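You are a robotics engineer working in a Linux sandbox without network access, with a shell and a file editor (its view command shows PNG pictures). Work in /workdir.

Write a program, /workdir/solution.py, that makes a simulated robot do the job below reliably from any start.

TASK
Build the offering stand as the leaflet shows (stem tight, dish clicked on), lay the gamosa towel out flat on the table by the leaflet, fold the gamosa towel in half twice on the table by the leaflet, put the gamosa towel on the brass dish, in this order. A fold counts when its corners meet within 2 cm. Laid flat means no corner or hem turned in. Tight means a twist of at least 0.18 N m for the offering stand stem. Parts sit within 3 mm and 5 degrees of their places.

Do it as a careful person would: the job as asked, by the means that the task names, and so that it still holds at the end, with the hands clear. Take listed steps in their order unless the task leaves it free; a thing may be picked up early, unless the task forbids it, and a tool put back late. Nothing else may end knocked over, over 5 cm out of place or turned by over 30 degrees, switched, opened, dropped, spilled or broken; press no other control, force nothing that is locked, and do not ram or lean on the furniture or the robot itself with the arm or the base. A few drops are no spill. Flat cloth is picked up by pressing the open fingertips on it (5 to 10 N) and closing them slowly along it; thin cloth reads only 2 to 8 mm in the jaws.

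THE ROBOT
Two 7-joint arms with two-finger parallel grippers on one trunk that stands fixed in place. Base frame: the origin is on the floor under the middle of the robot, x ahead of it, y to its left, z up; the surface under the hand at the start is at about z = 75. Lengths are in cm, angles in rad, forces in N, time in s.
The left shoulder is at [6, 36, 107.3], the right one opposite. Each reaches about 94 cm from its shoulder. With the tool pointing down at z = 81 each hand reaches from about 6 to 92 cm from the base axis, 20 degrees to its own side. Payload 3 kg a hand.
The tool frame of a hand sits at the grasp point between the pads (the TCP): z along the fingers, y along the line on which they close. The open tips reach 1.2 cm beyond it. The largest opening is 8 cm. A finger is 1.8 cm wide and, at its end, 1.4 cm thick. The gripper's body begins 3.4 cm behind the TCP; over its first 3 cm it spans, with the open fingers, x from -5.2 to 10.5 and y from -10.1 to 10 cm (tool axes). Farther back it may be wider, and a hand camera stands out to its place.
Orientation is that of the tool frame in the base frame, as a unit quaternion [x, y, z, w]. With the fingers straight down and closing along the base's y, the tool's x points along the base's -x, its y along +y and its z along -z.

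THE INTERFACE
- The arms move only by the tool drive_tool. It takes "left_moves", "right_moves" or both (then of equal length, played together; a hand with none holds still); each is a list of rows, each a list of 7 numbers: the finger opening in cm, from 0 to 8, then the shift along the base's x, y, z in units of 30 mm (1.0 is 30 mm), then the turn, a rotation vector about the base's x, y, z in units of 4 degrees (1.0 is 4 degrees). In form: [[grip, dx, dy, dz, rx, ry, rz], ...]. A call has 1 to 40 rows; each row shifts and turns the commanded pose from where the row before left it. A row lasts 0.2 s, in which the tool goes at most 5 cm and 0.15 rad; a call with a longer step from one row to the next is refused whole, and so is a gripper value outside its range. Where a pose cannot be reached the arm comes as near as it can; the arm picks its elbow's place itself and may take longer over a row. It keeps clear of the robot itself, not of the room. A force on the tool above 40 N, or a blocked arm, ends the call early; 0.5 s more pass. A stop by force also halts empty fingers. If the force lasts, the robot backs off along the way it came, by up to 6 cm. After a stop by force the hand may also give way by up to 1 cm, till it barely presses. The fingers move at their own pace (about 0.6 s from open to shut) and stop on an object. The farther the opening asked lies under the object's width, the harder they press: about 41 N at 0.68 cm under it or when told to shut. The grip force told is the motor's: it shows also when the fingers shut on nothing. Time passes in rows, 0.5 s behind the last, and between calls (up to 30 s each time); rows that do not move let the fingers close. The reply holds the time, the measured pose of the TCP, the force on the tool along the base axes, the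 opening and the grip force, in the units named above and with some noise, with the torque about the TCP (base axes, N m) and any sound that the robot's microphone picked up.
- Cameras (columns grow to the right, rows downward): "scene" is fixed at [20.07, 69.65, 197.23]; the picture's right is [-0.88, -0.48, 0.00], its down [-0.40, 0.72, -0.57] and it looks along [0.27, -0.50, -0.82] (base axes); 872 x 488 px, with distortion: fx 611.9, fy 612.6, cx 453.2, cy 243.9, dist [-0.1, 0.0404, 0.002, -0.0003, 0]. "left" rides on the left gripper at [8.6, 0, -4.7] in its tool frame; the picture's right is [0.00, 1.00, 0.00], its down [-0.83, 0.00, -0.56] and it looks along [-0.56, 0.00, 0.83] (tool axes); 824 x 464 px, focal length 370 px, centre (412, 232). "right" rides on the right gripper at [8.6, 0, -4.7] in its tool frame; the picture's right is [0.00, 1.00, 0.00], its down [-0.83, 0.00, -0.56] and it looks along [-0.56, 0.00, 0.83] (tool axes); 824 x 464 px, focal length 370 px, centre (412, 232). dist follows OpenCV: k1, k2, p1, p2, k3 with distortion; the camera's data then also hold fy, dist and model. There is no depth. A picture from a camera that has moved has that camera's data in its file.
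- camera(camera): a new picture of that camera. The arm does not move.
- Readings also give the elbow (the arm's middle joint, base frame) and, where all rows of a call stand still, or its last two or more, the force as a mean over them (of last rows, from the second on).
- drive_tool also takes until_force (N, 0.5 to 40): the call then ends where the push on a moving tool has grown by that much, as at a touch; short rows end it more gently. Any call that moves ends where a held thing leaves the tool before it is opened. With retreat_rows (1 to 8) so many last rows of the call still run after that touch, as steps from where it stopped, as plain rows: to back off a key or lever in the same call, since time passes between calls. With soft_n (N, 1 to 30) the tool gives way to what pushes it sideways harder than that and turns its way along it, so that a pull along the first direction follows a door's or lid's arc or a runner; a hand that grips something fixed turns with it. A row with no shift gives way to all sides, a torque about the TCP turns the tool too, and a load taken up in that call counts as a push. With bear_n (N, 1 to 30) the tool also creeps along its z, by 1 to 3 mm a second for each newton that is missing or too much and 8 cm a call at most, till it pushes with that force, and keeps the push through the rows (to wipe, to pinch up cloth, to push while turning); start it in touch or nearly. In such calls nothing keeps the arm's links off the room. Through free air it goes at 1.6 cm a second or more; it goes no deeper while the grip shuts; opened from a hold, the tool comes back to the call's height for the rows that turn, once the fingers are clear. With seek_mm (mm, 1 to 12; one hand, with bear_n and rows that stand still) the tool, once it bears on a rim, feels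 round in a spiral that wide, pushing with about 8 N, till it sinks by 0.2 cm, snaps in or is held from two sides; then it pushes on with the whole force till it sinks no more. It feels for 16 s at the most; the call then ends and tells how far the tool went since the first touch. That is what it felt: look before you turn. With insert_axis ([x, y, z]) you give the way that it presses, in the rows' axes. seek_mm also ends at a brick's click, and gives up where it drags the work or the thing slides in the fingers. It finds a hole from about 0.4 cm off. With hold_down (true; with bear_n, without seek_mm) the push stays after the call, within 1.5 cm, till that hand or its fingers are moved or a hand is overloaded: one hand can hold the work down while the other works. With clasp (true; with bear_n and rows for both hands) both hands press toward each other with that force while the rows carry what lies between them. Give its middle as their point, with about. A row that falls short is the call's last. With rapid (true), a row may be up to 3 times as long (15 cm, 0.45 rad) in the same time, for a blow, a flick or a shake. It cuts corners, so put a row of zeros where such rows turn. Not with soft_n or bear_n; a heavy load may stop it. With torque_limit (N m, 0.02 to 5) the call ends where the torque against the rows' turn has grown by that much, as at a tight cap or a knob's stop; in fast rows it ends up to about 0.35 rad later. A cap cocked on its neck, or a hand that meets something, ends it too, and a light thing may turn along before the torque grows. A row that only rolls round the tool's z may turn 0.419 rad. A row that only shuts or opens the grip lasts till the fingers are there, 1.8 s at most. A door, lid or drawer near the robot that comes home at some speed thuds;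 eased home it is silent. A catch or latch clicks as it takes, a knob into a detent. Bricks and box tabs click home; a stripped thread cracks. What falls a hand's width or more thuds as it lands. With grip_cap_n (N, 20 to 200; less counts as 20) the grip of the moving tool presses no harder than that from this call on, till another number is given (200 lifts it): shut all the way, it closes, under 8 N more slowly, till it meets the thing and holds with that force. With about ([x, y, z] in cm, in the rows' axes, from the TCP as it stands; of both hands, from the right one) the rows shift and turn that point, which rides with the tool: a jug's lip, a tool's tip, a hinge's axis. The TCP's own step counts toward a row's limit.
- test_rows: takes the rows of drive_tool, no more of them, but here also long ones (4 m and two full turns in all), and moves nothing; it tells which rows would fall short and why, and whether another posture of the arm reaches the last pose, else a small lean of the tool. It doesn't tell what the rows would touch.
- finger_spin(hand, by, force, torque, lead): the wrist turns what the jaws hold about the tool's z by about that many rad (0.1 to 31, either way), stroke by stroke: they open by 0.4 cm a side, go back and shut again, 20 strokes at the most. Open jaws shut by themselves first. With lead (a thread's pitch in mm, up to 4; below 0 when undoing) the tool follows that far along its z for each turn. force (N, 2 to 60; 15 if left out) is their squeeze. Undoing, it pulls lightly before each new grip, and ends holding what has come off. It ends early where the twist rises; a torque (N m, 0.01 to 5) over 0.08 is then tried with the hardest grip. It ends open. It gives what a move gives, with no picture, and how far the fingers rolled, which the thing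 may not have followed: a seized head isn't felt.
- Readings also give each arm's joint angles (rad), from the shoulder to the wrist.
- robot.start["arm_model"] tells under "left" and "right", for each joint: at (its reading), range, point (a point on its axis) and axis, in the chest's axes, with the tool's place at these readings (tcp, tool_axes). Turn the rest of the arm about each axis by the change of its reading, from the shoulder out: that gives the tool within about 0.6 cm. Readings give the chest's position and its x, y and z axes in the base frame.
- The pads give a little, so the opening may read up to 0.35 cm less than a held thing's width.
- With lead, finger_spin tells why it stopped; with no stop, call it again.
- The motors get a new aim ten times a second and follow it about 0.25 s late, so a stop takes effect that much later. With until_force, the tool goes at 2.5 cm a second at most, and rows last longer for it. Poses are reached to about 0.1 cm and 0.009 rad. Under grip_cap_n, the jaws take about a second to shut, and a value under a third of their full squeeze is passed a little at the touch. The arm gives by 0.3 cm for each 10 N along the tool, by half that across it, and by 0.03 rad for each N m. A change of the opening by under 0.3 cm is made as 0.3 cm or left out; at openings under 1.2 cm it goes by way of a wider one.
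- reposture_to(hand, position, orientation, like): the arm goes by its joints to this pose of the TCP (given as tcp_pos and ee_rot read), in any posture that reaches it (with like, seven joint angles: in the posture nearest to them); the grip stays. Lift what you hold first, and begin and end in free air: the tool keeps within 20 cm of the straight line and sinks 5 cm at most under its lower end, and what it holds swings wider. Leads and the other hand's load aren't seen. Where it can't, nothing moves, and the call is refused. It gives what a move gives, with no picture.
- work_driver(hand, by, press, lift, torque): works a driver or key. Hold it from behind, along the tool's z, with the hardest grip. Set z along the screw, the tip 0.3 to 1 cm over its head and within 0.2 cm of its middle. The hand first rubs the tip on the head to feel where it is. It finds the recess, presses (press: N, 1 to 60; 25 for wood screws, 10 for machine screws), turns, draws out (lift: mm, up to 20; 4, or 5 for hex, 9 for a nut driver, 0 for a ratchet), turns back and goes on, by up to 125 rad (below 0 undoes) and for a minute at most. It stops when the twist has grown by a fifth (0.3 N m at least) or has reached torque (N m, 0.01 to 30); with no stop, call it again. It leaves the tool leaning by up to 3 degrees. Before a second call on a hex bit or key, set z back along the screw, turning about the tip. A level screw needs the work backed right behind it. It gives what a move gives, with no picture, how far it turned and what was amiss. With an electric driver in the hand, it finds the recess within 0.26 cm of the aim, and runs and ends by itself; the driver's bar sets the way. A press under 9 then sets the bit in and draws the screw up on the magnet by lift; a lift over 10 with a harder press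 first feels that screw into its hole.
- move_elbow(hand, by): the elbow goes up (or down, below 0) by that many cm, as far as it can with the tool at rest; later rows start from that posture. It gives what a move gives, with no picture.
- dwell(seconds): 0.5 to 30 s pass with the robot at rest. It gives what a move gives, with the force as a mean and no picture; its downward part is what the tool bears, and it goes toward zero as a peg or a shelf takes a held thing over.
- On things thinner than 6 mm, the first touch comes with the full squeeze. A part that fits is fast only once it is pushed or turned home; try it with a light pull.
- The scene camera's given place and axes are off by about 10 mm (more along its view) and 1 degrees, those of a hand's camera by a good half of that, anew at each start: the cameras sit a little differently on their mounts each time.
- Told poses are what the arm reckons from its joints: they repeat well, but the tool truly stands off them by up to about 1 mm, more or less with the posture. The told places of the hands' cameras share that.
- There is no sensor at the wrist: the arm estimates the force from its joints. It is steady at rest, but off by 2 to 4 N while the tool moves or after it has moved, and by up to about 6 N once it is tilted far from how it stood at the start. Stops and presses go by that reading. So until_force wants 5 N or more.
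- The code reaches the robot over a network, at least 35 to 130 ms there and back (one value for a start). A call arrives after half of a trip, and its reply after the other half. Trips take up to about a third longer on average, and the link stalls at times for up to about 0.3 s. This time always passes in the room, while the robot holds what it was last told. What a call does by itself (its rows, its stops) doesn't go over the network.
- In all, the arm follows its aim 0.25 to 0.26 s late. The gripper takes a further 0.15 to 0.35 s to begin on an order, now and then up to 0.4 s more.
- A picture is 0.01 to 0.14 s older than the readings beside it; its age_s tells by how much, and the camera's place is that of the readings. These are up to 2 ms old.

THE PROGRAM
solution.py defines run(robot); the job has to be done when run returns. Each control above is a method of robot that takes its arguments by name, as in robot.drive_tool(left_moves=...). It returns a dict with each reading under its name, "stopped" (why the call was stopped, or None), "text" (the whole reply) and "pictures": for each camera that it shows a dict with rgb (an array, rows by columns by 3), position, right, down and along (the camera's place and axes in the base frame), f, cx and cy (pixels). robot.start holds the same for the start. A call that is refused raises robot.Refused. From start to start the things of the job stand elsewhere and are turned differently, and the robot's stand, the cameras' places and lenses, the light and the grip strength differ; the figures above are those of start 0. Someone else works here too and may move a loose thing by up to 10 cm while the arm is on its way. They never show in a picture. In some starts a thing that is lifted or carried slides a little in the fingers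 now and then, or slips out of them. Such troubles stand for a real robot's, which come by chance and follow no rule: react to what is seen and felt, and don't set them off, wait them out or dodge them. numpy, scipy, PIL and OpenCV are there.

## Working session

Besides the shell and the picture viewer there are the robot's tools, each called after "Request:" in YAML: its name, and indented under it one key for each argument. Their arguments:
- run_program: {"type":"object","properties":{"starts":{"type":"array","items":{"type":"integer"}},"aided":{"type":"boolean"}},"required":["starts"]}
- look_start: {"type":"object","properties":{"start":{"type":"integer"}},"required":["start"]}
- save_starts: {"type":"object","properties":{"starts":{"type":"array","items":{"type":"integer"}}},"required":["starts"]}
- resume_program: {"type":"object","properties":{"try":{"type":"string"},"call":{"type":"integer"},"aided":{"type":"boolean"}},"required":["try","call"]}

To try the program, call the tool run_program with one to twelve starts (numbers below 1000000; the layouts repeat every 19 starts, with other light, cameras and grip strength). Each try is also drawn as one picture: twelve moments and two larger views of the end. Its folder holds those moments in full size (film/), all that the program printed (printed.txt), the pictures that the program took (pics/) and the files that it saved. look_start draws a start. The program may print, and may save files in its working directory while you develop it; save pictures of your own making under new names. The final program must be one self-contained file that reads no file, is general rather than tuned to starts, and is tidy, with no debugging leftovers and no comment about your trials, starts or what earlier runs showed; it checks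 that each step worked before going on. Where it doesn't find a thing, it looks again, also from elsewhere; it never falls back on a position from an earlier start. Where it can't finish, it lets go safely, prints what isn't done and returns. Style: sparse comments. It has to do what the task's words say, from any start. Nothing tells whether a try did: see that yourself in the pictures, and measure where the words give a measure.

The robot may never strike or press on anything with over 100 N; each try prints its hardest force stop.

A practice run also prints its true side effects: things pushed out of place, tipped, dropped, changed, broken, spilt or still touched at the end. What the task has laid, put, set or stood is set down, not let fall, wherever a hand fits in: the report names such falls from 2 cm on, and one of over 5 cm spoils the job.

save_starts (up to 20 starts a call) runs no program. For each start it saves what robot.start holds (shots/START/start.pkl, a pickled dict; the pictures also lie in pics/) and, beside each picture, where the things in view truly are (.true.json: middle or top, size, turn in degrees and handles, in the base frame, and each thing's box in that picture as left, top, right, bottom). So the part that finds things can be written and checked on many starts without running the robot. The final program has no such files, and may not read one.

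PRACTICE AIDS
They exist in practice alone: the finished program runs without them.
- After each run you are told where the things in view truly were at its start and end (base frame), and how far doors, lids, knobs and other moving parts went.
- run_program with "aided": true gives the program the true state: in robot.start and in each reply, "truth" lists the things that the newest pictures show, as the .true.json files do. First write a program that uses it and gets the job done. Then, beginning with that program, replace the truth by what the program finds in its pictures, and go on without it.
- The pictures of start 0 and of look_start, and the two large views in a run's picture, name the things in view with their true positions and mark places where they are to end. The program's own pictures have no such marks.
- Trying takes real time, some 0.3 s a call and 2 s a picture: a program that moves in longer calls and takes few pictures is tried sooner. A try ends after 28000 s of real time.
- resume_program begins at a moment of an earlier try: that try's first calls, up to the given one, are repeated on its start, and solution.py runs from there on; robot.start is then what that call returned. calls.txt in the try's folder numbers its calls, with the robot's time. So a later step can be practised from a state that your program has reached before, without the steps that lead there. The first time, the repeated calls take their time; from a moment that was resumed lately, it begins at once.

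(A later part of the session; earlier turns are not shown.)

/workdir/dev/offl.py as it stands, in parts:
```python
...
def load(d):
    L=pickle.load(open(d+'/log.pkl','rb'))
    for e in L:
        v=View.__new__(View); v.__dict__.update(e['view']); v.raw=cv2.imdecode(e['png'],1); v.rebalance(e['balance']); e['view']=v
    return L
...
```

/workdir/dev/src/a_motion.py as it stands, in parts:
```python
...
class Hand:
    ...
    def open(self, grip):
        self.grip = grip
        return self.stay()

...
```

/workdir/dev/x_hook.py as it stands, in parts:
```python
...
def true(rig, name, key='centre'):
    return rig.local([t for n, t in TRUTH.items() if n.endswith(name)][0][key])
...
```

```bash
cd /workdir/dev; cat base0.py
```

```text
import math, time, pickle
import numpy as np, cv2
from scipy.spatial.transform import Rotation as Rot

DOWN = np.array([[-1.,0,0],[0,1,0],[0,0,-1]])
def rz(a): return Rot.from_rotvec([0,0,a]).as_matrix()
def rv(v): return Rot.from_rotvec(v).as_matrix()
def down(yaw=0., pitch=0.):
    return rz(yaw) @ rv([0,pitch,0]) @ DOWN
class Rig:
    def __init__(s, robot):
        s.r = robot; s.last = robot.start
        if 'left_tcp_pos' not in s.last: s.last = robot.dwell(seconds=0.5)
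        s.grip = {h: (min(8., s.last[h+'_finger_gap']) if s.last[h+'_grip_force']<3 else 0) for h in ('left','right')}
        s.n = 0
    def pos(s,h): return np.array(s.last[h+'_tcp_pos'],float)
    def rot(s,h): return Rot.from_quat(s.last[h+'_ee_rot']).as_matrix()
    def call(s,name,**kw):
        t=time.time()
        r = getattr(s.r,name)(**kw)
        if 'left_tcp_pos' in r: s.last = r
        if r.get('truth'): s.truth = r
        if r.get('stopped') and 0: print(name, {k:(v if 'moves' not in k else len(v)) for k,v in kw.items()}, 'stopped', r.get('stopped'), 'pics', list(r.get('pictures',{}) or {}), 'dt %.1f'%(time.time()-t))
        return r
    def rows(s,h,way,step=3.5,turn=0.12,grip=None):
        p,R = s.pos(h), s.rot(h); out=[]
        g = s.grip[h] if grip is None else grip
        for q,Q in way:
            q = p if q is None else np.array(q,float); Q = R if Q is None else Q
            w = Rot.from_matrix(Q@R.T).as_rotvec()
            n = max(1,math.ceil(np.linalg.norm(q-p)/step),math.ceil(np.linalg.norm(w)/turn))
            out += [[g,*((q-p)/n/3),*(np.degrees(w)/n/4)]]*n
            p,R=q,Q
        return [[float(x) for x in r] for r in out]
    def move(s,h,p=None,R=None,grip=None,step=3.5,turn=0.12,way=None,**kw):
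        if grip is not None: s.grip[h]=grip
        rows = s.rows(h,way or [(p,R)],step,turn)
        for i in range(0,len(rows),40):
            r = s.call('drive_tool',**{h+'_moves':rows[i:i+40]},**kw)
            if r['stopped']: break
        (r['stopped'] or 'out of reach' in r['text']) and print('   ->',(r['stopped'] or 'OUT OF REACH')[:70],h,s.last[h+'_tcp_pos'],'gap',s.last[h+'_finger_gap'])
        return r
    def shot(s,cam,tag=None):
        r = s.call('camera',camera=cam)
        p = r['pictures'][cam]
        if tag: pickle.dump(dict(p,reply={k:v for k,v in r.items() if k!='pictures'}),open(tag+'.pkl','wb'))
        return p
    def view(s,h,target,dist,yaw,tilt):
        # camera looks at target; tilt = angle of the view from straight down, toward yaw
        R = down(yaw, math.radians(34.2)-tilt)
        al = R@np.array([-0.562,0,0.827])
        c = np.array(target)-al*dist
        return c-R@np.array([8.6,0,-4.7]), R
def thing(r,name):
    return [t for t in r['truth'] if t['name'].endswith(name)][0]
def brief(r,h):
    print('   #',(r['stopped'] or '')[:110],'|',*[r[h+'_'+k] for k in('tcp_pos','force','torque','finger_gap','grip_force')], {k:v for k,v in r.items() if not k.startswith(('left','right','chest','stopped')) and k not in('text','truth','pictures')})
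def tr(g,name):
    t=thing(g.truth,name); print('   T',name,t['centre'],t.get('yaw'),t.get('tilt'),t.get('foot_top_z')); return np.array(t['centre'])
def hold(g,h,grip,n=1,**kw):
    g.grip[h]=grip
    r=g.call('drive_tool',**{h+'_moves':[[grip,0,0,0,0,0,0]]*n},**kw); brief(r,h); return r
def move2(g,L=None,R=None,step=3.0,turn=0.12,**kw):
    # L,R: lists of (p,Rot) of equal length
    cur={h:(g.pos(h),g.rot(h)) for h in ('left','right')}; rows={'left':[],'right':[]}
    for a,b in zip(L,R):
        d={}
        for h,(q,Q) in (('left',a),('right',b)):
            p,P=cur[h]; q=p if q is None else np.array(q,float); Q=P if Q is None else Q
            d[h]=(q-p,Rot.from_matrix(Q@P.T).as_rotvec()); cur[h]=(q,Q)
        n=max(1,*[math.ceil(max(np.linalg.norm(v)/step,np.linalg.norm(w)/turn)) for v,w in d.values()])
        for h,(v,w) in d.items(): rows[h]+=[[float(x) for x in (g.grip[h],*(v/n/3),*(np.degrees(w)/n/4))]]*n
    for i in range(0,len(rows['left']),40):
        r=g.call('drive_tool',left_moves=rows['left'][i:i+40],right_moves=rows['right'][i:i+40],**kw)
        if r['stopped']: break
    print('   =>',(r['stopped'] or '')[:70],'OOR'*('out of reach' in r['text']),*[r[h+'_'+k] for h in('left','right') for k in('tcp_pos','force','finger_gap')])
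    return r
def tw(g,cam='scene'):
    g.shot(cam); t=thing(g.truth,'towel'); print('   W',t['own_corners'],t['lies_open'],'top',t['top_z']); return np.array(t['own_corners'])
def pinch(g,h,p,R,gap=3,z0=81,f=7):
    g.move(h,[p[0],p[1],max(z0+4,g.pos(h)[2])],R,grip=gap); g.move(h,[p[0],p[1],z0],R)
    g.move(h,[p[0],p[1],75],R,step=0.5,until_force=6)
    r=g.call('drive_tool',**{h+'_moves':[[0,0,0,0,0,0,0]]*6},bear_n=f); g.grip[h]=0; brief(r,h)
SH={'left':np.array([6,36,107.3]),'right':np.array([6,-36,107.3])}
def span(h,p,R):
    v=np.array(p)-20.7*R[:,2]-SH[h]; a=v@R[:,2]
    return math.hypot(a,np.linalg.norm(v-a*R[:,2])-8.8)
def lean(h,p,R,lim=68):
    d=np.array(p)-SH[h]; ax=np.cross(d,[0,0,1]); ax/=np.linalg.norm(ax)
    for t in range(0,75,3):
        Q=rv(ax*math.radians(t))@R
        if span(h,p,Q)<lim: break
    return np.array(p,float),Q
def pinch2(g,h,p,R,gap=3,seq=None,f=7,z0=78.5,uf=6,**kw):
    g.move(h,[p[0],p[1],max(z0,g.pos(h)[2])],R,grip=gap); g.move(h,[p[0],p[1],z0],R)
    r=g.move(h,[p[0],p[1],75],R,step=0.5,until_force=uf); z=g.pos(h)[2]
    if seq is None: seq=[0]*6
    r=g.call('drive_tool',**{h+'_moves':[[float(s),0,0,0,0,0,0] for s in seq]},bear_n=f,**kw); g.grip[h]=0; brief(r,h)
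    return r[h+'_finger_gap']
def slow(a,n,end=1.3): return [a]*2+[float(x) for x in np.linspace(a,end,n)[1:]]+[0]*4
def both(g,l,r,n=1,**kw):
    g.grip['left']=l; g.grip['right']=r
    q=g.call('drive_tool',left_moves=[[l,0,0,0,0,0,0]]*n,right_moves=[[r,0,0,0,0,0,0]]*n,**kw); brief(q,'left'); brief(q,'right')
def overview(g,c=(60,18,75),d=40):
    g.move('left',[g.pos('left')[0],g.pos('left')[1],100],grip=8)
    g.move('left',*g.view('left',c,d,0,math.radians(10)),grip=8); k=tw(g,'left')
    print('   pairs',np.round([k[2]-k[1],k[3]-k[0],k[2]-k[3],k[1]-k[0]],1).tolist()); return k
def unpinch(g,h,gap=4,f=5):
    p=g.pos(h); g.move(h,[p[0],p[1],75],step=0.4,until_force=5)
    r=g.call('drive_tool',**{h+'_moves':[[gap/2,0,0,0,0,0,0],[gap,0,0,0,0,0,0]]},bear_n=f); g.grip[h]=gap; brief(r,h)
    g.move(h,g.pos(h)+[0,0,4],step=1.5)
def tension(g,want=2.5,n=8,d=0.3):
    for i in range(n):
        u=g.pos('left')-g.pos('right'); u/=np.linalg.norm(u)
        f=(np.array(g.last['right_force'])-np.array(g.last['left_force']))@u/2
        print('   tension %.1f at %.1f'%(f,np.linalg.norm(g.pos('left')-g.pos('right'))))
        if f>want: break
        g.call('drive_tool',left_moves=[[0,*(u*d/3),0,0,0],[0]*7],right_moves=[[0,*(-u*d/3),0,0,0],[0]*7])
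def unpinch2(g,pl,pr,z,gap=4,n=4,**kw):
    move2(g,[([*g.pos('left')[:2],z],None)],[([*g.pos('right')[:2],z],None)],step=.5)
    dl=(np.array(pl)-g.pos('left')[:2])/n/3; dr=(np.array(pr)-g.pos('right')[:2])/n/3
    gs=np.linspace(0,gap,n+1)[1:]
    q=g.call('drive_tool',left_moves=[[float(x) for x in (s,*dl,0,0,0,0)] for s in gs],right_moves=[[float(x) for x in (s,*dr,0,0,0,0)] for s in gs],**kw)
    g.grip['left']=g.grip['right']=gap; brief(q,'left'); brief(q,'right')
def scoop(g,h,E,u,R0,w=5,c=.4,roll=3,n=5,f=6,keep=1,shots=False,roll1=None):
    u=np.array([*u,0.]); ax=np.cross(u,[0,0,1]); R=rv(ax*math.radians(roll))@R0
    p=np.array([*E,0.])+u*(w/2-c)
    g.move(h,[*p[:2],max(g.pos(h)[2],80)],R,grip=w); g.move(h,[*p[:2],78.5]); g.move(h,[*p[:2],75],step=.5,until_force=5)
    if shots: g.shot(h)
    gs=list(np.linspace(w,1.3,n)[1:])+[0]; prev=w
    for s in gs:
        d=u*(prev-s)/2*keep/3; prev=s
        r=g.call('drive_tool',**{h+'_moves':[[float(x) for x in (s,*(d/2),0,0,0)]]*2+[[float(s),0,0,0,0,0,0]]*(1 if s else 3)},bear_n=f)
        if shots: g.shot(h)
    g.grip[h]=0; brief(r,h)
def unscoop(g,h,u,w=5,n=4,f=4):
    u=np.array([*u,0.]); p=g.pos(h); g.move(h,[p[0],p[1],75],step=.4,until_force=5)
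    prev=0.4
    for s in np.linspace(0,w,n+1)[1:]:
        d=u*(prev-s)/2/3; prev=s
        r=g.call('drive_tool',**{h+'_moves':[[float(x) for x in (s,*(d/2),0,0,0)]]*2+[[float(s),0,0,0,0,0,0]]},bear_n=f)
    g.grip[h]=w; brief(r,h)
def letgo(g,h,u,R0,w=5,roll=-8,n=3,pin=True):
    u=np.array([*u,0.]); R=rv(np.cross(u,[0,0,1])*math.radians(roll))@R0
    p=g.pos(h); g.move(h,p,R)
    if pin: g.move(h,[p[0],p[1],p[2]-3],step=.3,until_force=5); g.move(h,g.pos(h)+[0,0,.08])
    prev=0.4; rows=[]
    for s in np.linspace(0,w,n+1)[1:]:
        d=u*(prev-s)/2/3+np.array([0,0,(s-prev)/2*math.sin(math.radians(-roll))/3]); prev=s
        rows+=[[float(x) for x in (s,*(d/2),0,0,0)]]*2+[[float(s),0,0,0,0,0,0]]
    r=g.call('drive_tool',**{h+'_moves':rows}); g.grip[h]=w; brief(r,h)
def spread(k):
    d=np.linalg.norm(k[:,None]-k[None],axis=2); print('   SPREAD %.2f'%d.max(), np.round(k-k.mean(0),1).tolist())
def rows2(g,dl,dr,gl,gr,n=1,rest=0):
    return dict(left_moves=[[float(x) for x in (gl,*(np.array(dl)/3/n),0,0,0)]]*n+[[float(gl),0,0,0,0,0,0]]*rest, right_moves=[[float(x) for x in (gr,*(np.array(dr)/3/n),0,0,0)]]*n+[[float(gr),0,0,0,0,0,0]]*rest)
def unit(v): v=np.array(v,float); return v/np.linalg.norm(v)
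def corners(k):
    # near-right, near-left, far-left, far-right
    c=k[:,:2].mean(0); o=np.argsort(np.arctan2(k[:,1]-c[1],k[:,0]-c[0])); return [o[0],o[3],o[2],o[1]]
def scoop3(g,h,E,u,R0,w=5,t=.26,c=.5,n=4,f=6,vary=1.,end=1.3):
    u=np.array([*u,0.]); ax=np.cross(u,[0,0,1]); th=lambda s: t/(w+1.4)+vary*(t/(max(s,end)+1.4)-t/(w+1.4))
    p=np.array([*E,0.])+u*(w/2-c)
    g.move(h,[*p[:2],max(g.pos(h)[2],80)],rv(ax*th(w))@R0,grip=w); g.move(h,[*p[:2],78]); g.call('drive_tool',**{h+'_moves':g.rows(h,[([*p[:2],75],None)],step=.5)},until_force=5)
    z=g.pos(h)[2]; prev=w
    for s in list(np.linspace(w,end,n)[1:])+[0]:
        d=u*(prev-s)/2/3; r=np.degrees(ax*(th(s)-th(prev)))/4; prev=s
        q=g.call('drive_tool',**{h+'_moves':[[float(x) for x in (s,*(d/2),*(r/2))]]*2+[[float(s),0,0,0,0,0,0]]*(1 if s else 3)},bear_n=f)
    g.grip[h]=0; return z,q[h+'_finger_gap']
def kk(g,cam):
    g.shot(cam); return np.array(thing(g.truth,'towel')['own_corners'])
```

```bash
cd /workdir/dev; for f in e10 e11 e12 e13 e29 e31 e32 e36 e27 e34; do echo "## $f"; cat $f.py; done
```

```text
## e10
def run(robot):
    g = Rig(robot); g.truth=robot.start
    def ex(r): print({k:v for k,v in r.items() if not k.startswith(('left_','right_','chest')) and k not in('text','truth','pictures')})
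    rows=g.rows('right',[([56,16,128],None)],2.5)
    r=g.call('test_rows',right_moves=rows); print(r['text']); ex(r)
    r=g.move('right',[56,16,128],None,step=2.5); ex(r)
    r=g.move('right',[52,26,128],None,step=2.5); ex(r)
    r=g.move('right',g.pos('right')+[0,0,-8],None,step=2.5); ex(r)
    r=g.move('right',g.pos('right')+[0,0,-8],None,step=2.5); ex(r)
    for i in range(4): g.move('right',g.pos('right')+[0.1,0,0],None)
    for i in range(3): hold(g,'right',0)
    r=g.call('test_rows',right_moves=g.rows('right',[([50,10,100],None)],2.5)); print(r['text']); ex(r)
## e11
def run(robot):
    g = Rig(robot); g.truth=robot.start
    rad=math.radians; h='right'
    g.grip['left']=0
    b=np.array([math.cos(rad(35)),math.sin(rad(35))]); tip=np.array([52.2,20.7])
    for inset,gap,n in ((2.5,3.5,8),(3,3.5,8),(3,4,10),(3.5,4,10)):
        w=pinch2(g,h,tip+b*inset,down(rad(35)),gap=gap,seq=slow(gap,n))
        g.move(h,g.pos(h)+[0,0,2],step=1); print(inset,gap,g.last[h+'_finger_gap'])
        tip=tw(g,h)[3,:2]
        if g.last[h+'_finger_gap']>0.08: break
    L=down(rad(-200)); R=down(rad(45))
    move2(g,[([58,42,108],L)],[([58,10,108],R)],step=2)
    tw(g)
    move2(g,[([72,36,108],L)],[([72,1,108],R)],step=2)
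    tw(g)
    for i in range(3):
        move2(g,[([72,36.5+.5*i,108],L)],[([72,.5-.5*i,108],R)],step=2)
        tw(g)
    move2(g,[([76,37.5,102],L),([66,37.5,92],L)],[([76,-.5,102],R),([66,-.5,92],R)],step=2)
    tw(g)
    move2(g,[([52,37.5,81],L),([48,37.5,77.3],L)],[([52,-.5,81],R),([48,-.5,77.3],R)],step=1.5)
    tw(g); g.shot('left'); g.shot('right')
    g.grip['left']=g.grip['right']=3
    g.call('drive_tool',left_moves=[[3,0,0,0,0,0,0]]*2,right_moves=[[3,0,0,0,0,0,0]]*2)
    move2(g,[([48,37,90],L)],[([48,-1,90],R)],step=1.5)
    g.move('right',[40,-20,110],down(0),grip=8)
    g.move('left',[48,30,110],down(rad(-100)),grip=8)
    g.move('left',*g.view('left',[60,18,75],45,rad(0),rad(10)),grip=8); tw(g,'left')
## e12
def run(robot):
    g = Rig(robot); g.truth=robot.start
    rad=math.radians; h='right'
    g.grip['left']=0
    b=np.array([math.cos(rad(35)),math.sin(rad(35))]); tip=np.array([52.2,20.7])
    slow=lambda a,n: [a]*3+list(np.linspace(a,1.3,n)[1:])+[0]*3
    for inset,gap,seq in ((2,2.5,slow(2.5,5)),(2.5,2.5,slow(2.5,5)),(3,3,None),(3,3,slow(3,6)),(3.5,4,None)):
        print('inset',inset,'gap',gap,seq)
        w=pinch2(g,h,tip+b*inset,down(rad(35)),gap=gap,seq=seq)
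        g.shot(h); t=thing(g.truth,'towel'); print(t['own_corners'])
        g.move(h,g.pos(h)+[0,0,1.5],step=1); print(g.last[h+'_finger_gap'])
        g.shot(h); t=thing(g.truth,'towel'); print(t['own_corners'])
        g.move(h,g.pos(h)-[0,0,1],step=1)
        hold(g,h,gap,2); g.move(h,g.pos(h)+[0,0,6])
        g.shot(h); t=thing(g.truth,'towel'); print(t['own_corners']); tip=np.array(t['own_corners'][3][:2])
## e13
def run(robot):
    g = Rig(robot); g.truth=robot.start
    rad=math.radians; h='left'
    g.move(h,[55,20,95],down(0))
    spots=[(x,y) for y in (30,22,14,6) for x in (52,59,66)]
    tests=[(3,2,7),(3,6,7),(3,12,7),(4,2,7),(4,8,7),(4,16,7),(5,2,7),(5,10,7),(2,3,7),(3,6,4),(3,6,10),(3,6,14)]
    for p,(gap,n,f) in zip(spots,tests):
        print('--',p,gap,n,f)
        w=pinch2(g,h,p,down(0),gap=gap,seq=slow(gap,n),f=f,uf=5)
        hold(g,h,0,2)
        g.move(h,g.pos(h)+[0,0,2.5],step=1); print('  RES',g.last[h+'_finger_gap'],g.last[h+'_grip_force'])
        g.shot(h)
        g.move(h,[*p,76.8],step=1)
        g.move(h,grip=gap);  g.move(h,[*p,82])
    g.move('left',*g.view('left',[60,18,75],45,rad(0),rad(10)),grip=8); tw(g,'left')
## e29
def run(robot):
    g = Rig(robot); g.truth=robot.start
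    rad=math.radians
    g.move('right',[45,-25,110],down(0),grip=8)
    g.move('left',*g.view('left',(59,18,75),40,0,rad(10)),grip=8); k=tw(g,'left')
    idx=corners(k); nr,nl,fl,fr=k[idx][:,:2]
    e=unit(nl-nr); u=np.array([e[1],-e[0]]); a=math.atan2(e[1],e[0])-math.pi/2
    RL,RR=down(a-rad(90)),down(a+rad(90))
    IN=4.0
    g.move('left',[48,34,95],RL); g.move('right',[48,2,105],RR); g.move('right',[48,2,95],RR)
    scoop(g,'left',nl-e*IN,u,RL,w=3.6,n=4,roll=.7); tw(g,'left')
    scoop(g,'right',nr+e*(IN-1),u,RR,w=3.6,n=4,roll=.7); tw(g,'right')
    al,ar=g.pos('left')[:2],g.pos('right')[:2]
    move2(g,[([*al,78.5],RL)],[([*ar,78.5],RR)],step=1); tw(g,'left'); g.shot('right')
    tension(g,2.0); al,ar=g.pos('left')[:2],g.pos('right')[:2]
    def go(pts,step=2):
        move2(g,[([x,al[1],z],RL) for x,z in pts],[([x,ar[1],z],RR) for x,z in pts],step=step); k=tw(g,'left'); g.shot('right'); return k
    go([(52,88),(52,97),(46,103)])
    tension(g,2.0); al,ar=g.pos('left')[:2],g.pos('right')[:2]
    go([(44,103),(46,100),(54,95),(65,86)],1.5)
    k=go([(62,87),(58,86.5),(54,83.5)],1.5)
    nl,nr=k[idx[2],:2],k[idx[3],:2]
    e2=unit(nl-nr); u2=np.array([e2[1],-e2[0]]); m=(nl+nr)/2+u2*3.2; d=np.linalg.norm(al-ar)/2
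    top=(k[idx[0],:2]+k[idx[1],:2])/2-(al+ar)/2; m-=e2*(top@e2)
    bl,br=m+e2*d,m-e2*d
    move2(g,[([*bl,79],RL)],[([*br,79],RR)],step=1); tw(g,'left'); g.shot('right')
    move2(g,[([*bl,76.6],RL)],[([*br,76.6],RR)],step=.5); tw(g,'left'); g.shot('right')
    for s,dd in ((2,.9),(4,1),(7,1.5)):
        v=[*(-u2*dd),0]; g.call('drive_tool',**rows2(g,v,v,s,s,2,1)); tw(g,'left'); g.shot('right')
    g.grip['left']=g.grip['right']=7
    move2(g,[([*g.pos('left')[:2],90],RL)],[([*g.pos('right')[:2],90],RR)]); tw(g,'left'); g.shot('right')
    g.move('right',[45,-5,110],down(0),grip=8)
    overview(g,(55,18,75),35)
## e31
def run(robot):
    g = Rig(robot); g.truth=robot.start; g.grip={'left':0,'right':0}
    RL,RR=g.rot('left'),g.rot('right'); tw(g,'left')
    q=g.call('drive_tool',**rows2(g,[0,0.6,0],[0,-0.0,0],0,0,1,0)) if 0 else None
    q=g.call('drive_tool',**rows2(g,[0,-.25,0],[0,.25,0],0,0,1,0)); brief(q,'left')
    q=g.call('drive_tool',**rows2(g,[0,0,0],[0,0,0],7,7,1,1)); tw(g,'left'); g.shot('right')
    g.grip['left']=g.grip['right']=7
    move2(g,[([*g.pos('left')[:2],90],RL)],[([*g.pos('right')[:2],90],RR)]); tw(g,'left'); g.shot('right')
    g.move('right',[45,-5,110],down(0),grip=8)
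    overview(g,(55,18,75),35)
## e32
def run(robot):
    g = Rig(robot); g.truth=robot.start
    rad=math.radians; h='left'
    g.move('right',[45,-30,110],down(0),grip=8)
    k=tw(g,'left'); E=(k[1,:2]+k[2,:2])/2+[6.0,0]; E[1]=max(k[1,1],k[2,1])
    print(scoop3(g,h,E,(0,-1),down(0),w=4.6,t=.3)); R=down(0); X=E[0]
    g.move(h,g.pos(h)+[0,0,2],step=1); k=tw(g,h)
    a=g.pos(h)[:2]; c=(k[0,:2]+k[3,:2])/2; b=c+[6.0,4.4]
    def pose(t):
        s=(1-math.cos(t*math.pi))/2
        return [*(a+(b-a)*s),78.3+2.2*t+13*math.sin(t*math.pi)], R
    for ts in ((.1,.2,.3,.4,.5),(.6,.7,.8),(.9,1)):
        g.move(h,way=[pose(t) for t in ts],step=1.5); tw(g,h)
    hold(g,h,7,2); spread(tw(g,h))
    g.move(h,g.pos(h)+[0,0,10]); tw(g,h)
    spread(overview(g,(54,6,75),25))
## e36
def run(robot):
    g = Rig(robot); g.truth=robot.start; g.grip['left']=0
    rad=math.radians; h='left'; k=tw(g,h)
    R=rv([rad(38),0,0])@down(0); print(R[:,2])
    b=(k[0,:2]+k[3,:2])/2+[6,2.8]
    g.move(h,way=[([b[0],b[1]+1,83],R),([*b,80.3],R)],step=1); tw(g,h)
    g.move(h,grip=3); tw(g,h)
    g.move(h,g.pos(h)+[0,-3,0],step=.7); tw(g,h)
    g.move(h,g.pos(h)+[0,0,4],down(0)); spread(tw(g,h))
    spread(overview(g,(54,6,75),25))
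## e27
def run(robot):
    g = Rig(robot); g.truth=robot.start
    rad=math.radians; h='left'
    g.move('left',[45,35,110],down(0),grip=8); h='right'
    g.move(h,[50,8,100],down(0)); k=tw(g,h); spread(k)
    g.move(h,[53.5,-2,86],down(0))
    scoop(g,h,(53.5,-4.9),(0,1),down(0),w=5.5,n=5); R=down(0)
    g.move(h,g.pos(h)+[0,0,2],step=1); k=tw(g,h); spread(k)
    g.move(h,way=[([53.5,0,88],R),([53.5,4,97],R),([53.5,6,104],R)],step=1.5); k=tw(g,'scene'); spread(k)
    g.move(h,way=[([56,6,117],R),([62.5,-22,117],R)],step=2); k=tw(g,'scene'); spread(k)
    g.move('left',*g.view('left',(65,-30,98),45,rad(-70),rad(55)))
    g.move(h,way=[([62.5,-19,114],R)],step=1.5); k=tw(g,'left'); spread(k)
    for q in ([62.5,-23,109],[62.5,-30,102],[62.5,-35.5,96],[62.5,-38,93.5]):
        g.move(h,q,R,step=1.2); k=tw(g,'left'); spread(k)
    for s,d in ((2,-.8),(4,-1),(6,-1.)):
        g.move(h,g.pos(h)+[0,d,0],grip=s,step=.5)
    g.move(h,g.pos(h)+[0,0,8]); k=tw(g,'left'); spread(k)
    g.move(h,*g.view(h,(65,-30,92),30,0,rad(15)),grip=8); k=tw(g,h); spread(k)
## e34
def run(robot):
    g = Rig(robot); g.truth=robot.start
    rad=math.radians; h='left'; R=down(0)
    k=kk(g,h); spread(k)
    for d,H in ((3.5,5),(3.5,3),(6,5),(3.5,8),(6,3)):
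        E=np.array([k[:,0].mean()+d,k[:,1].min()])
        z,gap=scoop3(g,h,E,(0,1),R,w=5.5,t=.42,n=5,vary=.5); X,Y=g.pos(h)[:2]; kk(g,h)
        g.move(h,way=[([X,Y,79],R),([X,Y+3,90],R),([X,Y+6,98],R),([X,Y+18,98],R)],step=2); g.call('dwell',seconds=1)
        g.move(h,way=[([X,Y+14,93],R),([X,Y+6,85],R),([X,Y+1,77+H],R),([X,Y-1,76.3+H],R)],step=1.5); k1=kk(g,h)
        g.move(h,grip=7); g.move(h,g.pos(h)+[0,0,2]); k=kk(g,h)
        print((d,H),z,gap); spread(k)
```

```bash
cd /workdir; python3 - <<'E'
import json,glob
f=glob.glob('shots/0/pics/*scene*.true.json')[0]
for t in json.load(open(f)) if isinstance(json.load(open(f)),list) else json.load(open(f)).get('things',[]):
    if 'towel' in t['name'] or 'dish' in t['name']: print(t)
E
ls runs | tail -30; ls runs/019_start2 runs/019_start2/film
```

```text
{'name': 'brass dish', 'centre': [74.0, -4.0, 76.7], 'size': [32.0, 32.0, 3.5], 'yaw': -90.0, 'tilt': 0, 'foot_top_z': [75.0, 78.5], 'box': [326, 161, 410, 268]}
{'name': 'gamosa towel', 'centre': [67.5, 26.8, 76.9], 'corners': [[59.3, 21.9, 75.5], [70.0, 12.1, 76.1], [77.6, 24.8, 76.0], [66.1, 37.3, 76.1]], 'top_z': 81.8, 'own_corners': [[61.2, 30.7, 76.1], [61.1, 17.8, 78.3], [70.0, 12.1, 76.1], [73.4, 31.9, 75.1]], 'lies_open': 0.28, 'box': [303, 271, 392, 369]}
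{'name': 'brass dish', 'top': [74.0, -4.0, 76.5], 'size': [27.0, 27.0], 'yaw': -90.0}
045_start2
046_start2
047_start0
047_start11
047_start13
047_start9
048_start100
048_start101
048_start102
048_start103
048_start104
048_start105
048_start106
048_start108
048_start110
048_start114
049_start103
049_start114
050_start100
050_start104
050_start106
050_start108
050_start114
051_start104
051_start106
051_start108
051_start114
052_start114
053_start114
054_start114
runs/019_start2:
calls.txt
film
film.png
pics
printed.txt
solution.py

runs/019_start2/film:
00_274s.png
01_288s.png
02_303s.png
03_314s.png
04_317s.png
05_318s.png
06_318s.png
07_319s.png
08_320s.png
09_323s.png
10_326s.png
11_342s.png
```

```bash
cd /workdir/runs; for r in 013 014 015 016 017; do echo "## $r"; sed -n '/^def run/,$p' ${r}_start2/solution.py; cut -c1-200 ${r}_start2/printed.txt | head -24; done
```

```text
## 013
def run(robot):
    g = Rig(robot); g.truth=robot.start
    rad=math.radians
    r=g.call('reposture_to',hand='right',position=[50,-10,105],orientation=[0,1,0,0],like=[0.4,0,0.1,2,0,1.1,0.4])
    g.move('left',[45,40,115],down(0))
    k=tw(g); A=k[2]
    pinch(g,'right',A+[0.2,2,0],down(rad(90)),gap=2.5)
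    g.move('right',[56,16,128],None,step=2.5); k=tw(g)
    g.move('right',[52,26,128],None,step=2)
    g.call('dwell',seconds=1); k=tw(g)
    g.move('right',way=[([52,22,121],None),([54,-2,97],None)],step=2); k=tw(g)
    g.move('left',*g.view('left',[53,20,75],30,rad(-60),rad(15))); k=tw(g,'left')
   ->  left [44.97, 40.03, 114.98] F [-2.2, -0.7, 0.4] gap 7.99 q [-0.009, -0.531, -0.08, 2.389, -0.038, 1.281, -0.075]
   W [[51.3, 30.7, 76.1], [51.1, 17.8, 78.3], [60.0, 12.0, 76.2], [63.4, 31.8, 75.1]] 0.28 top 81.8
   ->  right [60.18, 14.03, 105.05] F [2.3, 1.3, -0.4] gap 2.52 q [0.579, 0.667, 0.251, 1.169, -0.157, 1.326, -0.752]
   ->  right [60.23, 14.03, 80.89] F [1.1, 1.0, 0.6] gap 2.52 q [0.588, 0.937, 0.213, 1.335, -0.218, 0.892, -0.714]
   -> stopped in row 11 (right hand): the force on the tool changed by as mu right [60.29, 14.13, 76.41] F [1.6, 0.1, 1.1] gap 2.52 q [0.597, 1.028, 0.202, 1.293, -0.232, 0.841, -0.717]
   #  | [60.29, 14.15, 76.39] [0.7, -0.8, 6.7] [-0.15, 0.18, 0.05] 0.15 41.8 {'clock': 235.7}
   ->  right [56.39, 15.67, 120.66] F [1.0, 1.0, 1.0] gap 0.15 q [0.726, 0.846, 0.255, 0.435, -0.201, 1.869, -0.74]
   W [[59.2, 26.1, 76.3], [55.0, 13.2, 98.6], [56.5, 14.5, 118.1], [55.3, 15.0, 82.9]] 0.11 top 120.5
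   ->  right [56.3, 15.78, 120.75] F [1.6, 0.4, 0.9] gap 0.15 q [0.733, 0.857, 0.248, 0.414, -0.197, 1.878, -0.738]
   W [[54.8, 25.2, 76.1], [56.3, 12.6, 98.9], [56.3, 14.6, 118.3], [57.8, 12.7, 83.4]] 0.12 top 120.6
   ->  right [55.71, 16.41, 120.72] F [1.0, -0.2, 0.1] gap 0.15 q [0.74, 0.843, 0.25, 0.438, -0.195, 1.866, -0.724]
   W [[54.9, 25.8, 76.1], [54.5, 13.9, 98.8], [55.7, 15.3, 118.3], [54.3, 15.4, 83.2]] 0.12 top 120.6
   ->  left [49.18, 29.21, 104.53] F [-1.6, -0.1, -0.7] gap 7.99 q [0.569, -0.223, -0.353, 2.344, -0.201, 1.183, -0.271]
   W [[54.6, 25.4, 76.0], [55.2, 13.3, 98.9], [55.7, 15.3, 118.2], [55.9, 13.6, 83.3]] 0.12 top 120.6
## 014
def run(robot):
    g = Rig(robot); g.truth=robot.start
    def ex(r): print({k:v for k,v in r.items() if not k.startswith(('left_','right_','chest')) and k not in('text','truth','pictures')})
    rows=g.rows('right',[([56,16,128],None)],2.5)
    r=g.call('test_rows',right_moves=rows); print(r['text']); ex(r)
    r=g.move('right',[56,16,128],None,step=2.5); ex(r)
    r=g.move('right',[52,26,128],None,step=2.5); ex(r)
    r=g.move('right',g.pos('right')+[0,0,-8],None,step=2.5); ex(r)
    r=g.move('right',g.pos('right')+[0,0,-8],None,step=2.5); ex(r)
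    for i in range(4): g.move('right',g.pos('right')+[0.1,0,0],None)
    for i in range(3): hold(g,'right',0)
    r=g.call('test_rows',right_moves=g.rows('right',[([50,10,100],None)],2.5)); print(r['text']); ex(r)
right hand would fall short: row 19, 20, 21 (row 19: the arm is stretched; short by 2.1 cm and 0.0 rad; no clear posture reaches the last pose from here; it does with the tool turned by [0.524, 0.0, 0
{'stopped': None, 'right hand would fall short': 'row 19, 20, 21 (row 19: the arm is stretched; short by 2.1 cm and 0.0 rad; no clear posture reaches the last pose from here; it does with the tool tur
   ->  right [56.42, 15.64, 120.71] F [0.9, 0.9, 0.3] gap 0.15 q [0.737, 0.857, 0.223, 0.41, -0.176, 1.878, -0.745]
{'stopped': None, 'clock': 240.1, 'right hand out of reach, approached as far as the arm can': 'row 19 (row 19: the arm is stretched; short by 2.1 cm and 0.0 rad)', "right joints allow a turn about th
   ->  right [56.3, 15.78, 120.76] F [1.8, 1.0, 1.1] gap 0.15 q [0.735, 0.841, 0.223, 0.44, -0.173, 1.866, -0.74]
{'stopped': None, 'clock': 241.1, 'right hand out of reach, approached as far as the arm can': 'row 1 (row 1: the arm is stretched; short by 2.0 cm and 0.0 rad)', "right joints allow a turn about the 
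   ->  right [56.3, 15.81, 112.77] F [0.3, 1.2, 1.0] gap 0.15 q [0.642, 0.595, 0.248, 1.087, -0.14, 1.471, -0.714]
{'stopped': None, 'clock': 242.6, "right joints allow a turn about the tool's z of": [2.967, -3.142]}
   ->  right [56.31, 15.75, 104.79] F [0.0, 0.9, 1.8] gap 0.15 q [0.621, 0.593, 0.248, 1.295, -0.143, 1.267, -0.703]
{'stopped': None, 'clock': 243.9, "right joints allow a turn about the tool's z of": [2.967, -3.142]}
   ->  right [56.38, 15.81, 104.7] F [1.0, 0.9, 0.7] gap 0.15 q [0.623, 0.597, 0.248, 1.29, -0.145, 1.269, -0.705]
   ->  right [56.49, 15.82, 104.71] F [0.8, 0.2, 0.5] gap 0.15 q [0.623, 0.6, 0.248, 1.285, -0.145, 1.271, -0.705]
   ->  right [56.64, 15.73, 104.71] F [1.0, 0.0, 0.5] gap 0.15 q [0.621, 0.602, 0.248, 1.283, -0.145, 1.271, -0.707]
   ->  right [56.73, 15.77, 104.69] F [1.3, -0.1, 0.4] gap 0.15 q [0.621, 0.606, 0.246, 1.276, -0.145, 1.274, -0.709]
   #  | [56.73, 15.78, 104.69] [1.4, -0.1, 0.2] [-0.13, 0.18, 0.0] 0.15 41.8 {'clock': 247.8}
   #  | [56.73, 15.78, 104.69] [1.3, 0.2, 0.2] [-0.16, 0.17, 0.02] 0.15 42.7 {'clock': 248.6}
   #  | [56.73, 15.78, 104.69] [1.3, 0.1, 0.2] [-0.15, 0.18, 0.02] 0.15 42.1 {'clock': 249.4}
every row is in reach
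{'stopped': None, 'every row is in reach': ''}
## 015
def run(robot):
    g = Rig(robot); g.truth=robot.start
    rad=math.radians; h='left'
    r=g.call('reposture_to',hand='right',position=[40,-20,110],orientation=[0,1,0,0],like=[0.4,0,0.1,2,0,1.1,0.4])
    k=tw(g); A=k[2]
    pinch(g,h,A+[0.2,2,0],down(rad(-90)),gap=2.5)
    g.move(h,*lean(h,[56,16,128],down(rad(-90))),step=2.5)
    for yaw in (-90,0,-180,45):
        R=down(rad(yaw))
        g.move(h,*lean(h,[55,5,128],R),step=2)
        g.call('dwell',seconds=1); k=tw(g)
        g.move(h,way=[lean(h,[55,9,122],R),lean(h,[55,40,93],R)],step=2)
        g.move('right',*g.view('right',[55,12,75],32,rad(50),rad(20))); k=tw(g,'right')
        g.move('right',[40,-20,110],down(0))
        g.move(h,*lean(h,[55,15,128],R),step=2)
   W [[51.3, 30.7, 76.1], [51.1, 17.8, 78.3], [60.0, 12.0, 76.2], [63.4, 31.8, 75.1]] 0.28 top 81.8
   -> stopped in row 12 (left hand): the force on the tool changed by as muc left [60.25, 14.03, 76.39] gap 2.48
   #  | [60.28, 14.0, 76.37] [-0.9, 0.3, 7.6] [0.22, -0.09, -0.11] 0.15 37.3 {'clock': 233.6}
   W [[52.2, 12.5, 83.2], [55.9, 2.0, 106.2], [55.3, 3.9, 125.3], [55.5, 2.8, 90.6]] 0.11 top 128.0
   W [[52.6, 19.2, 75.8], [50.9, 32.8, 75.9], [55.2, 39.2, 90.0], [59.2, 20.7, 75.6]] 0.21 top 93.0
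   W [[52.1, 4.8, 83.1], [56.7, 3.7, 105.8], [55.9, 5.2, 125.1], [56.3, 5.9, 90.4]] 0.09 top 127.9
   W [[50.6, 10.5, 75.1], [54.7, 33.9, 75.1], [55.9, 40.4, 90.1], [54.7, 22.9, 75.1]] 0.3 top 92.8
   W [[60.4, 6.9, 83.0], [52.7, 2.6, 105.9], [53.9, 4.7, 125.3], [53.1, 4.4, 90.5]] 0.1 top 127.8
   W [[59.8, 14.0, 75.1], [53.7, 29.3, 77.4], [54.0, 39.9, 90.1], [55.6, 12.9, 75.1]] 0.27 top 92.7
   -> OUT OF REACH left [55.03, 7.56, 128.0] gap 0.15
   W [[55.2, 4.6, 83.0], [60.2, 7.1, 105.6], [54.9, 8.7, 125.2], [55.4, 10.9, 90.5]] 0.09 top 127.7
   -> OUT OF REACH left [55.0, 7.52, 127.77] gap 0.15
   -> OUT OF REACH right [48.71, 0.14, 101.92] gap 7.96
   W [[57.7, 6.6, 82.9], [60.1, 10.5, 106.2], [54.9, 9.1, 125.3], [60.4, 12.6, 90.7]] 0.09 top 127.5
   -> OUT OF REACH left [55.05, 7.59, 127.79] gap 0.15
## 016
def run(robot):
    g = Rig(robot); g.truth=robot.start
    rad=math.radians; h='left'
    for yaw in (-90,-180,-135,0):
        R=down(rad(yaw))
        g.move(h,*lean(h,[56,-3,124],R),step=2.5)
        g.call('dwell',seconds=1); k=tw(g)
        g.move(h,way=[lean(h,[56,3,117],R),lean(h,[56,25,103],R),lean(h,[56,48,95],R)],step=2)
        g.move('right',*g.view('right',[55,17,75],32,rad(50),rad(25))); k=tw(g,'right')
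        g.move('right',[40,-20,110],down(0))
        if yaw!=0: g.move(h,*lean(h,[55,20,124],R),step=2.5)
   W [[53.8, 7.5, 79.5], [56.9, -4.9, 102.0], [56.3, -4.1, 121.3], [56.7, -2.4, 86.3]] 0.12 top 124.0
   W [[52.3, 21.2, 75.1], [52.1, 41.8, 76.2], [56.1, 47.3, 91.9], [50.7, 25.5, 75.4]] 0.34 top 95.0
   W [[63.1, -2.2, 78.8], [57.8, -2.4, 101.2], [55.0, -2.9, 121.3], [53.2, 0.2, 86.7]] 0.1 top 123.9
   W [[63.6, 13.6, 76.0], [57.1, 47.1, 72.7], [55.1, 48.4, 92.1], [52.2, 20.7, 75.1]] 0.4 top 94.9
   W [[60.5, 3.1, 78.7], [53.5, -4.2, 101.8], [55.3, -3.5, 121.1], [55.1, -3.2, 86.1]] 0.09 top 123.8
   W [[59.9, 15.1, 76.1], [60.0, 46.8, 73.1], [55.0, 47.6, 92.3], [61.6, 19.8, 78.4]] 0.24 top 95.1
   W [[54.3, -3.4, 78.6], [58.4, -7.5, 102.1], [57.1, -3.1, 121.3], [56.9, -1.0, 86.1]] 0.09 top 123.8
   W [[50.9, 12.5, 75.4], [59.2, 39.4, 75.1], [57.0, 48.4, 92.0], [54.5, 31.6, 75.1]] 0.29 top 94.8
## 017
def run(robot):
    g = Rig(robot); g.truth=robot.start
    rad=math.radians
    g.grip['left']=0
    print(g.last['left_joint angles'],g.last['right_joint angles'])
    pinch(g,'right',[53.9,21.9],down(rad(35)),gap=2.5)
    g.shot('right')
    g.move('right',[53.9,21.9,80],step=1.5)
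    L=down(rad(-200)); R=down(rad(45))
    move2(g,[([58,42,108],L)],[([58,10,108],R)],step=2)
    tw(g)
    move2(g,[([72,36,108],L)],[([72,0,108],R)],step=2)
    tw(g)
    for i in range(3):
        move2(g,[([72,36.5+.5*i,108],L)],[([72,-.5-.5*i,108],R)],step=2)
        tw(g)
    print(g.last['left_joint angles'],g.last['right_joint angles'])
    move2(g,[([76,37,102],L),([66,37,92],L)],[([76,-1,102],R),([66,-1,92],R)],step=2)
    tw(g)
    move2(g,[([52,37,81],L),([48,37,77.3],L)],[([52,-1,81],R),([48,-1,77.3],R)],step=1.5)
    tw(g); g.shot('left'); g.shot('right')
    g.grip['left']=g.grip['right']=3
    g.call('drive_tool',left_moves=[[3,0,0,0,0,0,0]]*2,right_moves=[[3,0,0,0,0,0,0]]*2)
    move2(g,[([48,37,90],L)],[([48,-1,90],R)],step=1.5)
    g.move('right',[40,-20,110],down(0),grip=8)
    g.move('left',*g.view('left',[60,18,75],45,rad(0),rad(10)),grip=8); tw(g,'left')
[-0.211, 0.068, -0.023, 2.33, -0.002, 0.737, -3.375] [0.642, 0.548, 0.223, 1.511, -0.122, 1.262, 0.019]
   -> stopped in row 12 (right hand): the force on the tool changed by as mu right [53.99, 21.91, 76.41] gap 2.44
   #  | [53.98, 21.97, 76.38] [2.3, 3.6, 6.0] [-0.33, 0.17, 0.11] 0.0 25.3 {'clock': 282.8}
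   =>   [58.07, 42.01, 108.05] [-1.7, -0.8, 0.3] 0.15 [58.0, 10.05, 107.99] [1.0, 1.2, 0.8] 0.0
   W [[61.0, 21.3, 76.0], [56.0, 43.6, 85.9], [57.3, 42.6, 105.3], [52.6, 32.6, 75.1]] 0.22 top 107.9
   =>   [71.99, 36.03, 108.02] [-2.4, 0.6, 0.0] 0.15 [72.03, -0.05, 108.01] [1.2, 1.9, 1.3] 0.0
   W [[60.6, 27.1, 75.8], [72.7, 41.2, 86.2], [71.3, 36.7, 105.2], [66.2, 40.0, 75.1]] 0.2 top 107.9
   =>   [71.97, 36.46, 107.97] [-2.0, -0.4, -0.2] 0.15 [72.03, -0.56, 107.94] [1.0, 1.3, 0.6] 0.0
   W [[60.6, 27.1, 75.9], [71.6, 41.5, 86.2], [71.2, 37.1, 105.2], [66.2, 40.0, 75.1]] 0.2 top 107.9
   =>   [72.04, 37.0, 107.94] [-1.6, 0.5, 0.4] 0.15 [72.0, -0.96, 108.05] [0.7, 0.1, 0.5] 0.0
   W [[60.6, 27.1, 75.9], [71.9, 41.7, 86.0], [71.2, 37.6, 105.2], [66.2, 40.0, 75.1]] 0.2 top 107.8
   =>   [71.97, 37.54, 108.03] [-1.9, 0.2, 0.5] 0.15 [71.98, -1.51, 107.99] [1.5, 0.4, -0.3] 0.0
   W [[60.6, 27.1, 75.9], [71.8, 42.0, 86.2], [71.2, 38.2, 105.3], [66.2, 40.0, 75.1]] 0.2 top 107.9
[-0.093, 0.339, 0.08, 1.59, -0.024, 1.211, -3.498] [0.389, 0.698, 0.154, 1.026, -0.096, 1.429, -0.262]
   =>   [66.03, 37.03, 91.99] [-0.8, -1.1, -0.2] 0.15 [65.98, -1.0, 92.01] [1.1, 1.0, 1.6] 0.0
   W [[60.6, 27.1, 75.9], [75.4, 42.6, 75.1], [65.2, 37.7, 89.3], [66.2, 40.0, 75.1]] 0.29 top 91.9
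   =>   [47.95, 36.93, 77.24] [-1.7, 0.1, -0.1] 0.15 [47.95, -0.98, 77.26] [1.4, 1.0, -0.5] 0.0
   W [[60.6, 27.0, 75.8], [70.8, 43.3, 75.0], [47.2, 38.5, 75.9], [65.7, 39.9, 75.1]] 0.33 top 78.9
   =>   [47.98, 36.99, 89.97] [-1.6, -0.8, -1.5] 2.96 [48.05, -1.01, 89.93] [0.5, 0.5, 0.6] 3.0
   -> OUT OF REACH left [52.29, 28.81, 99.2] gap 7.99
   W [[60.6, 27.0, 75.8], [70.8, 43.3, 75.0], [47.8, 39.4, 75.9], [65.7, 39.9, 75.1]] 0.33 top 78.8
```

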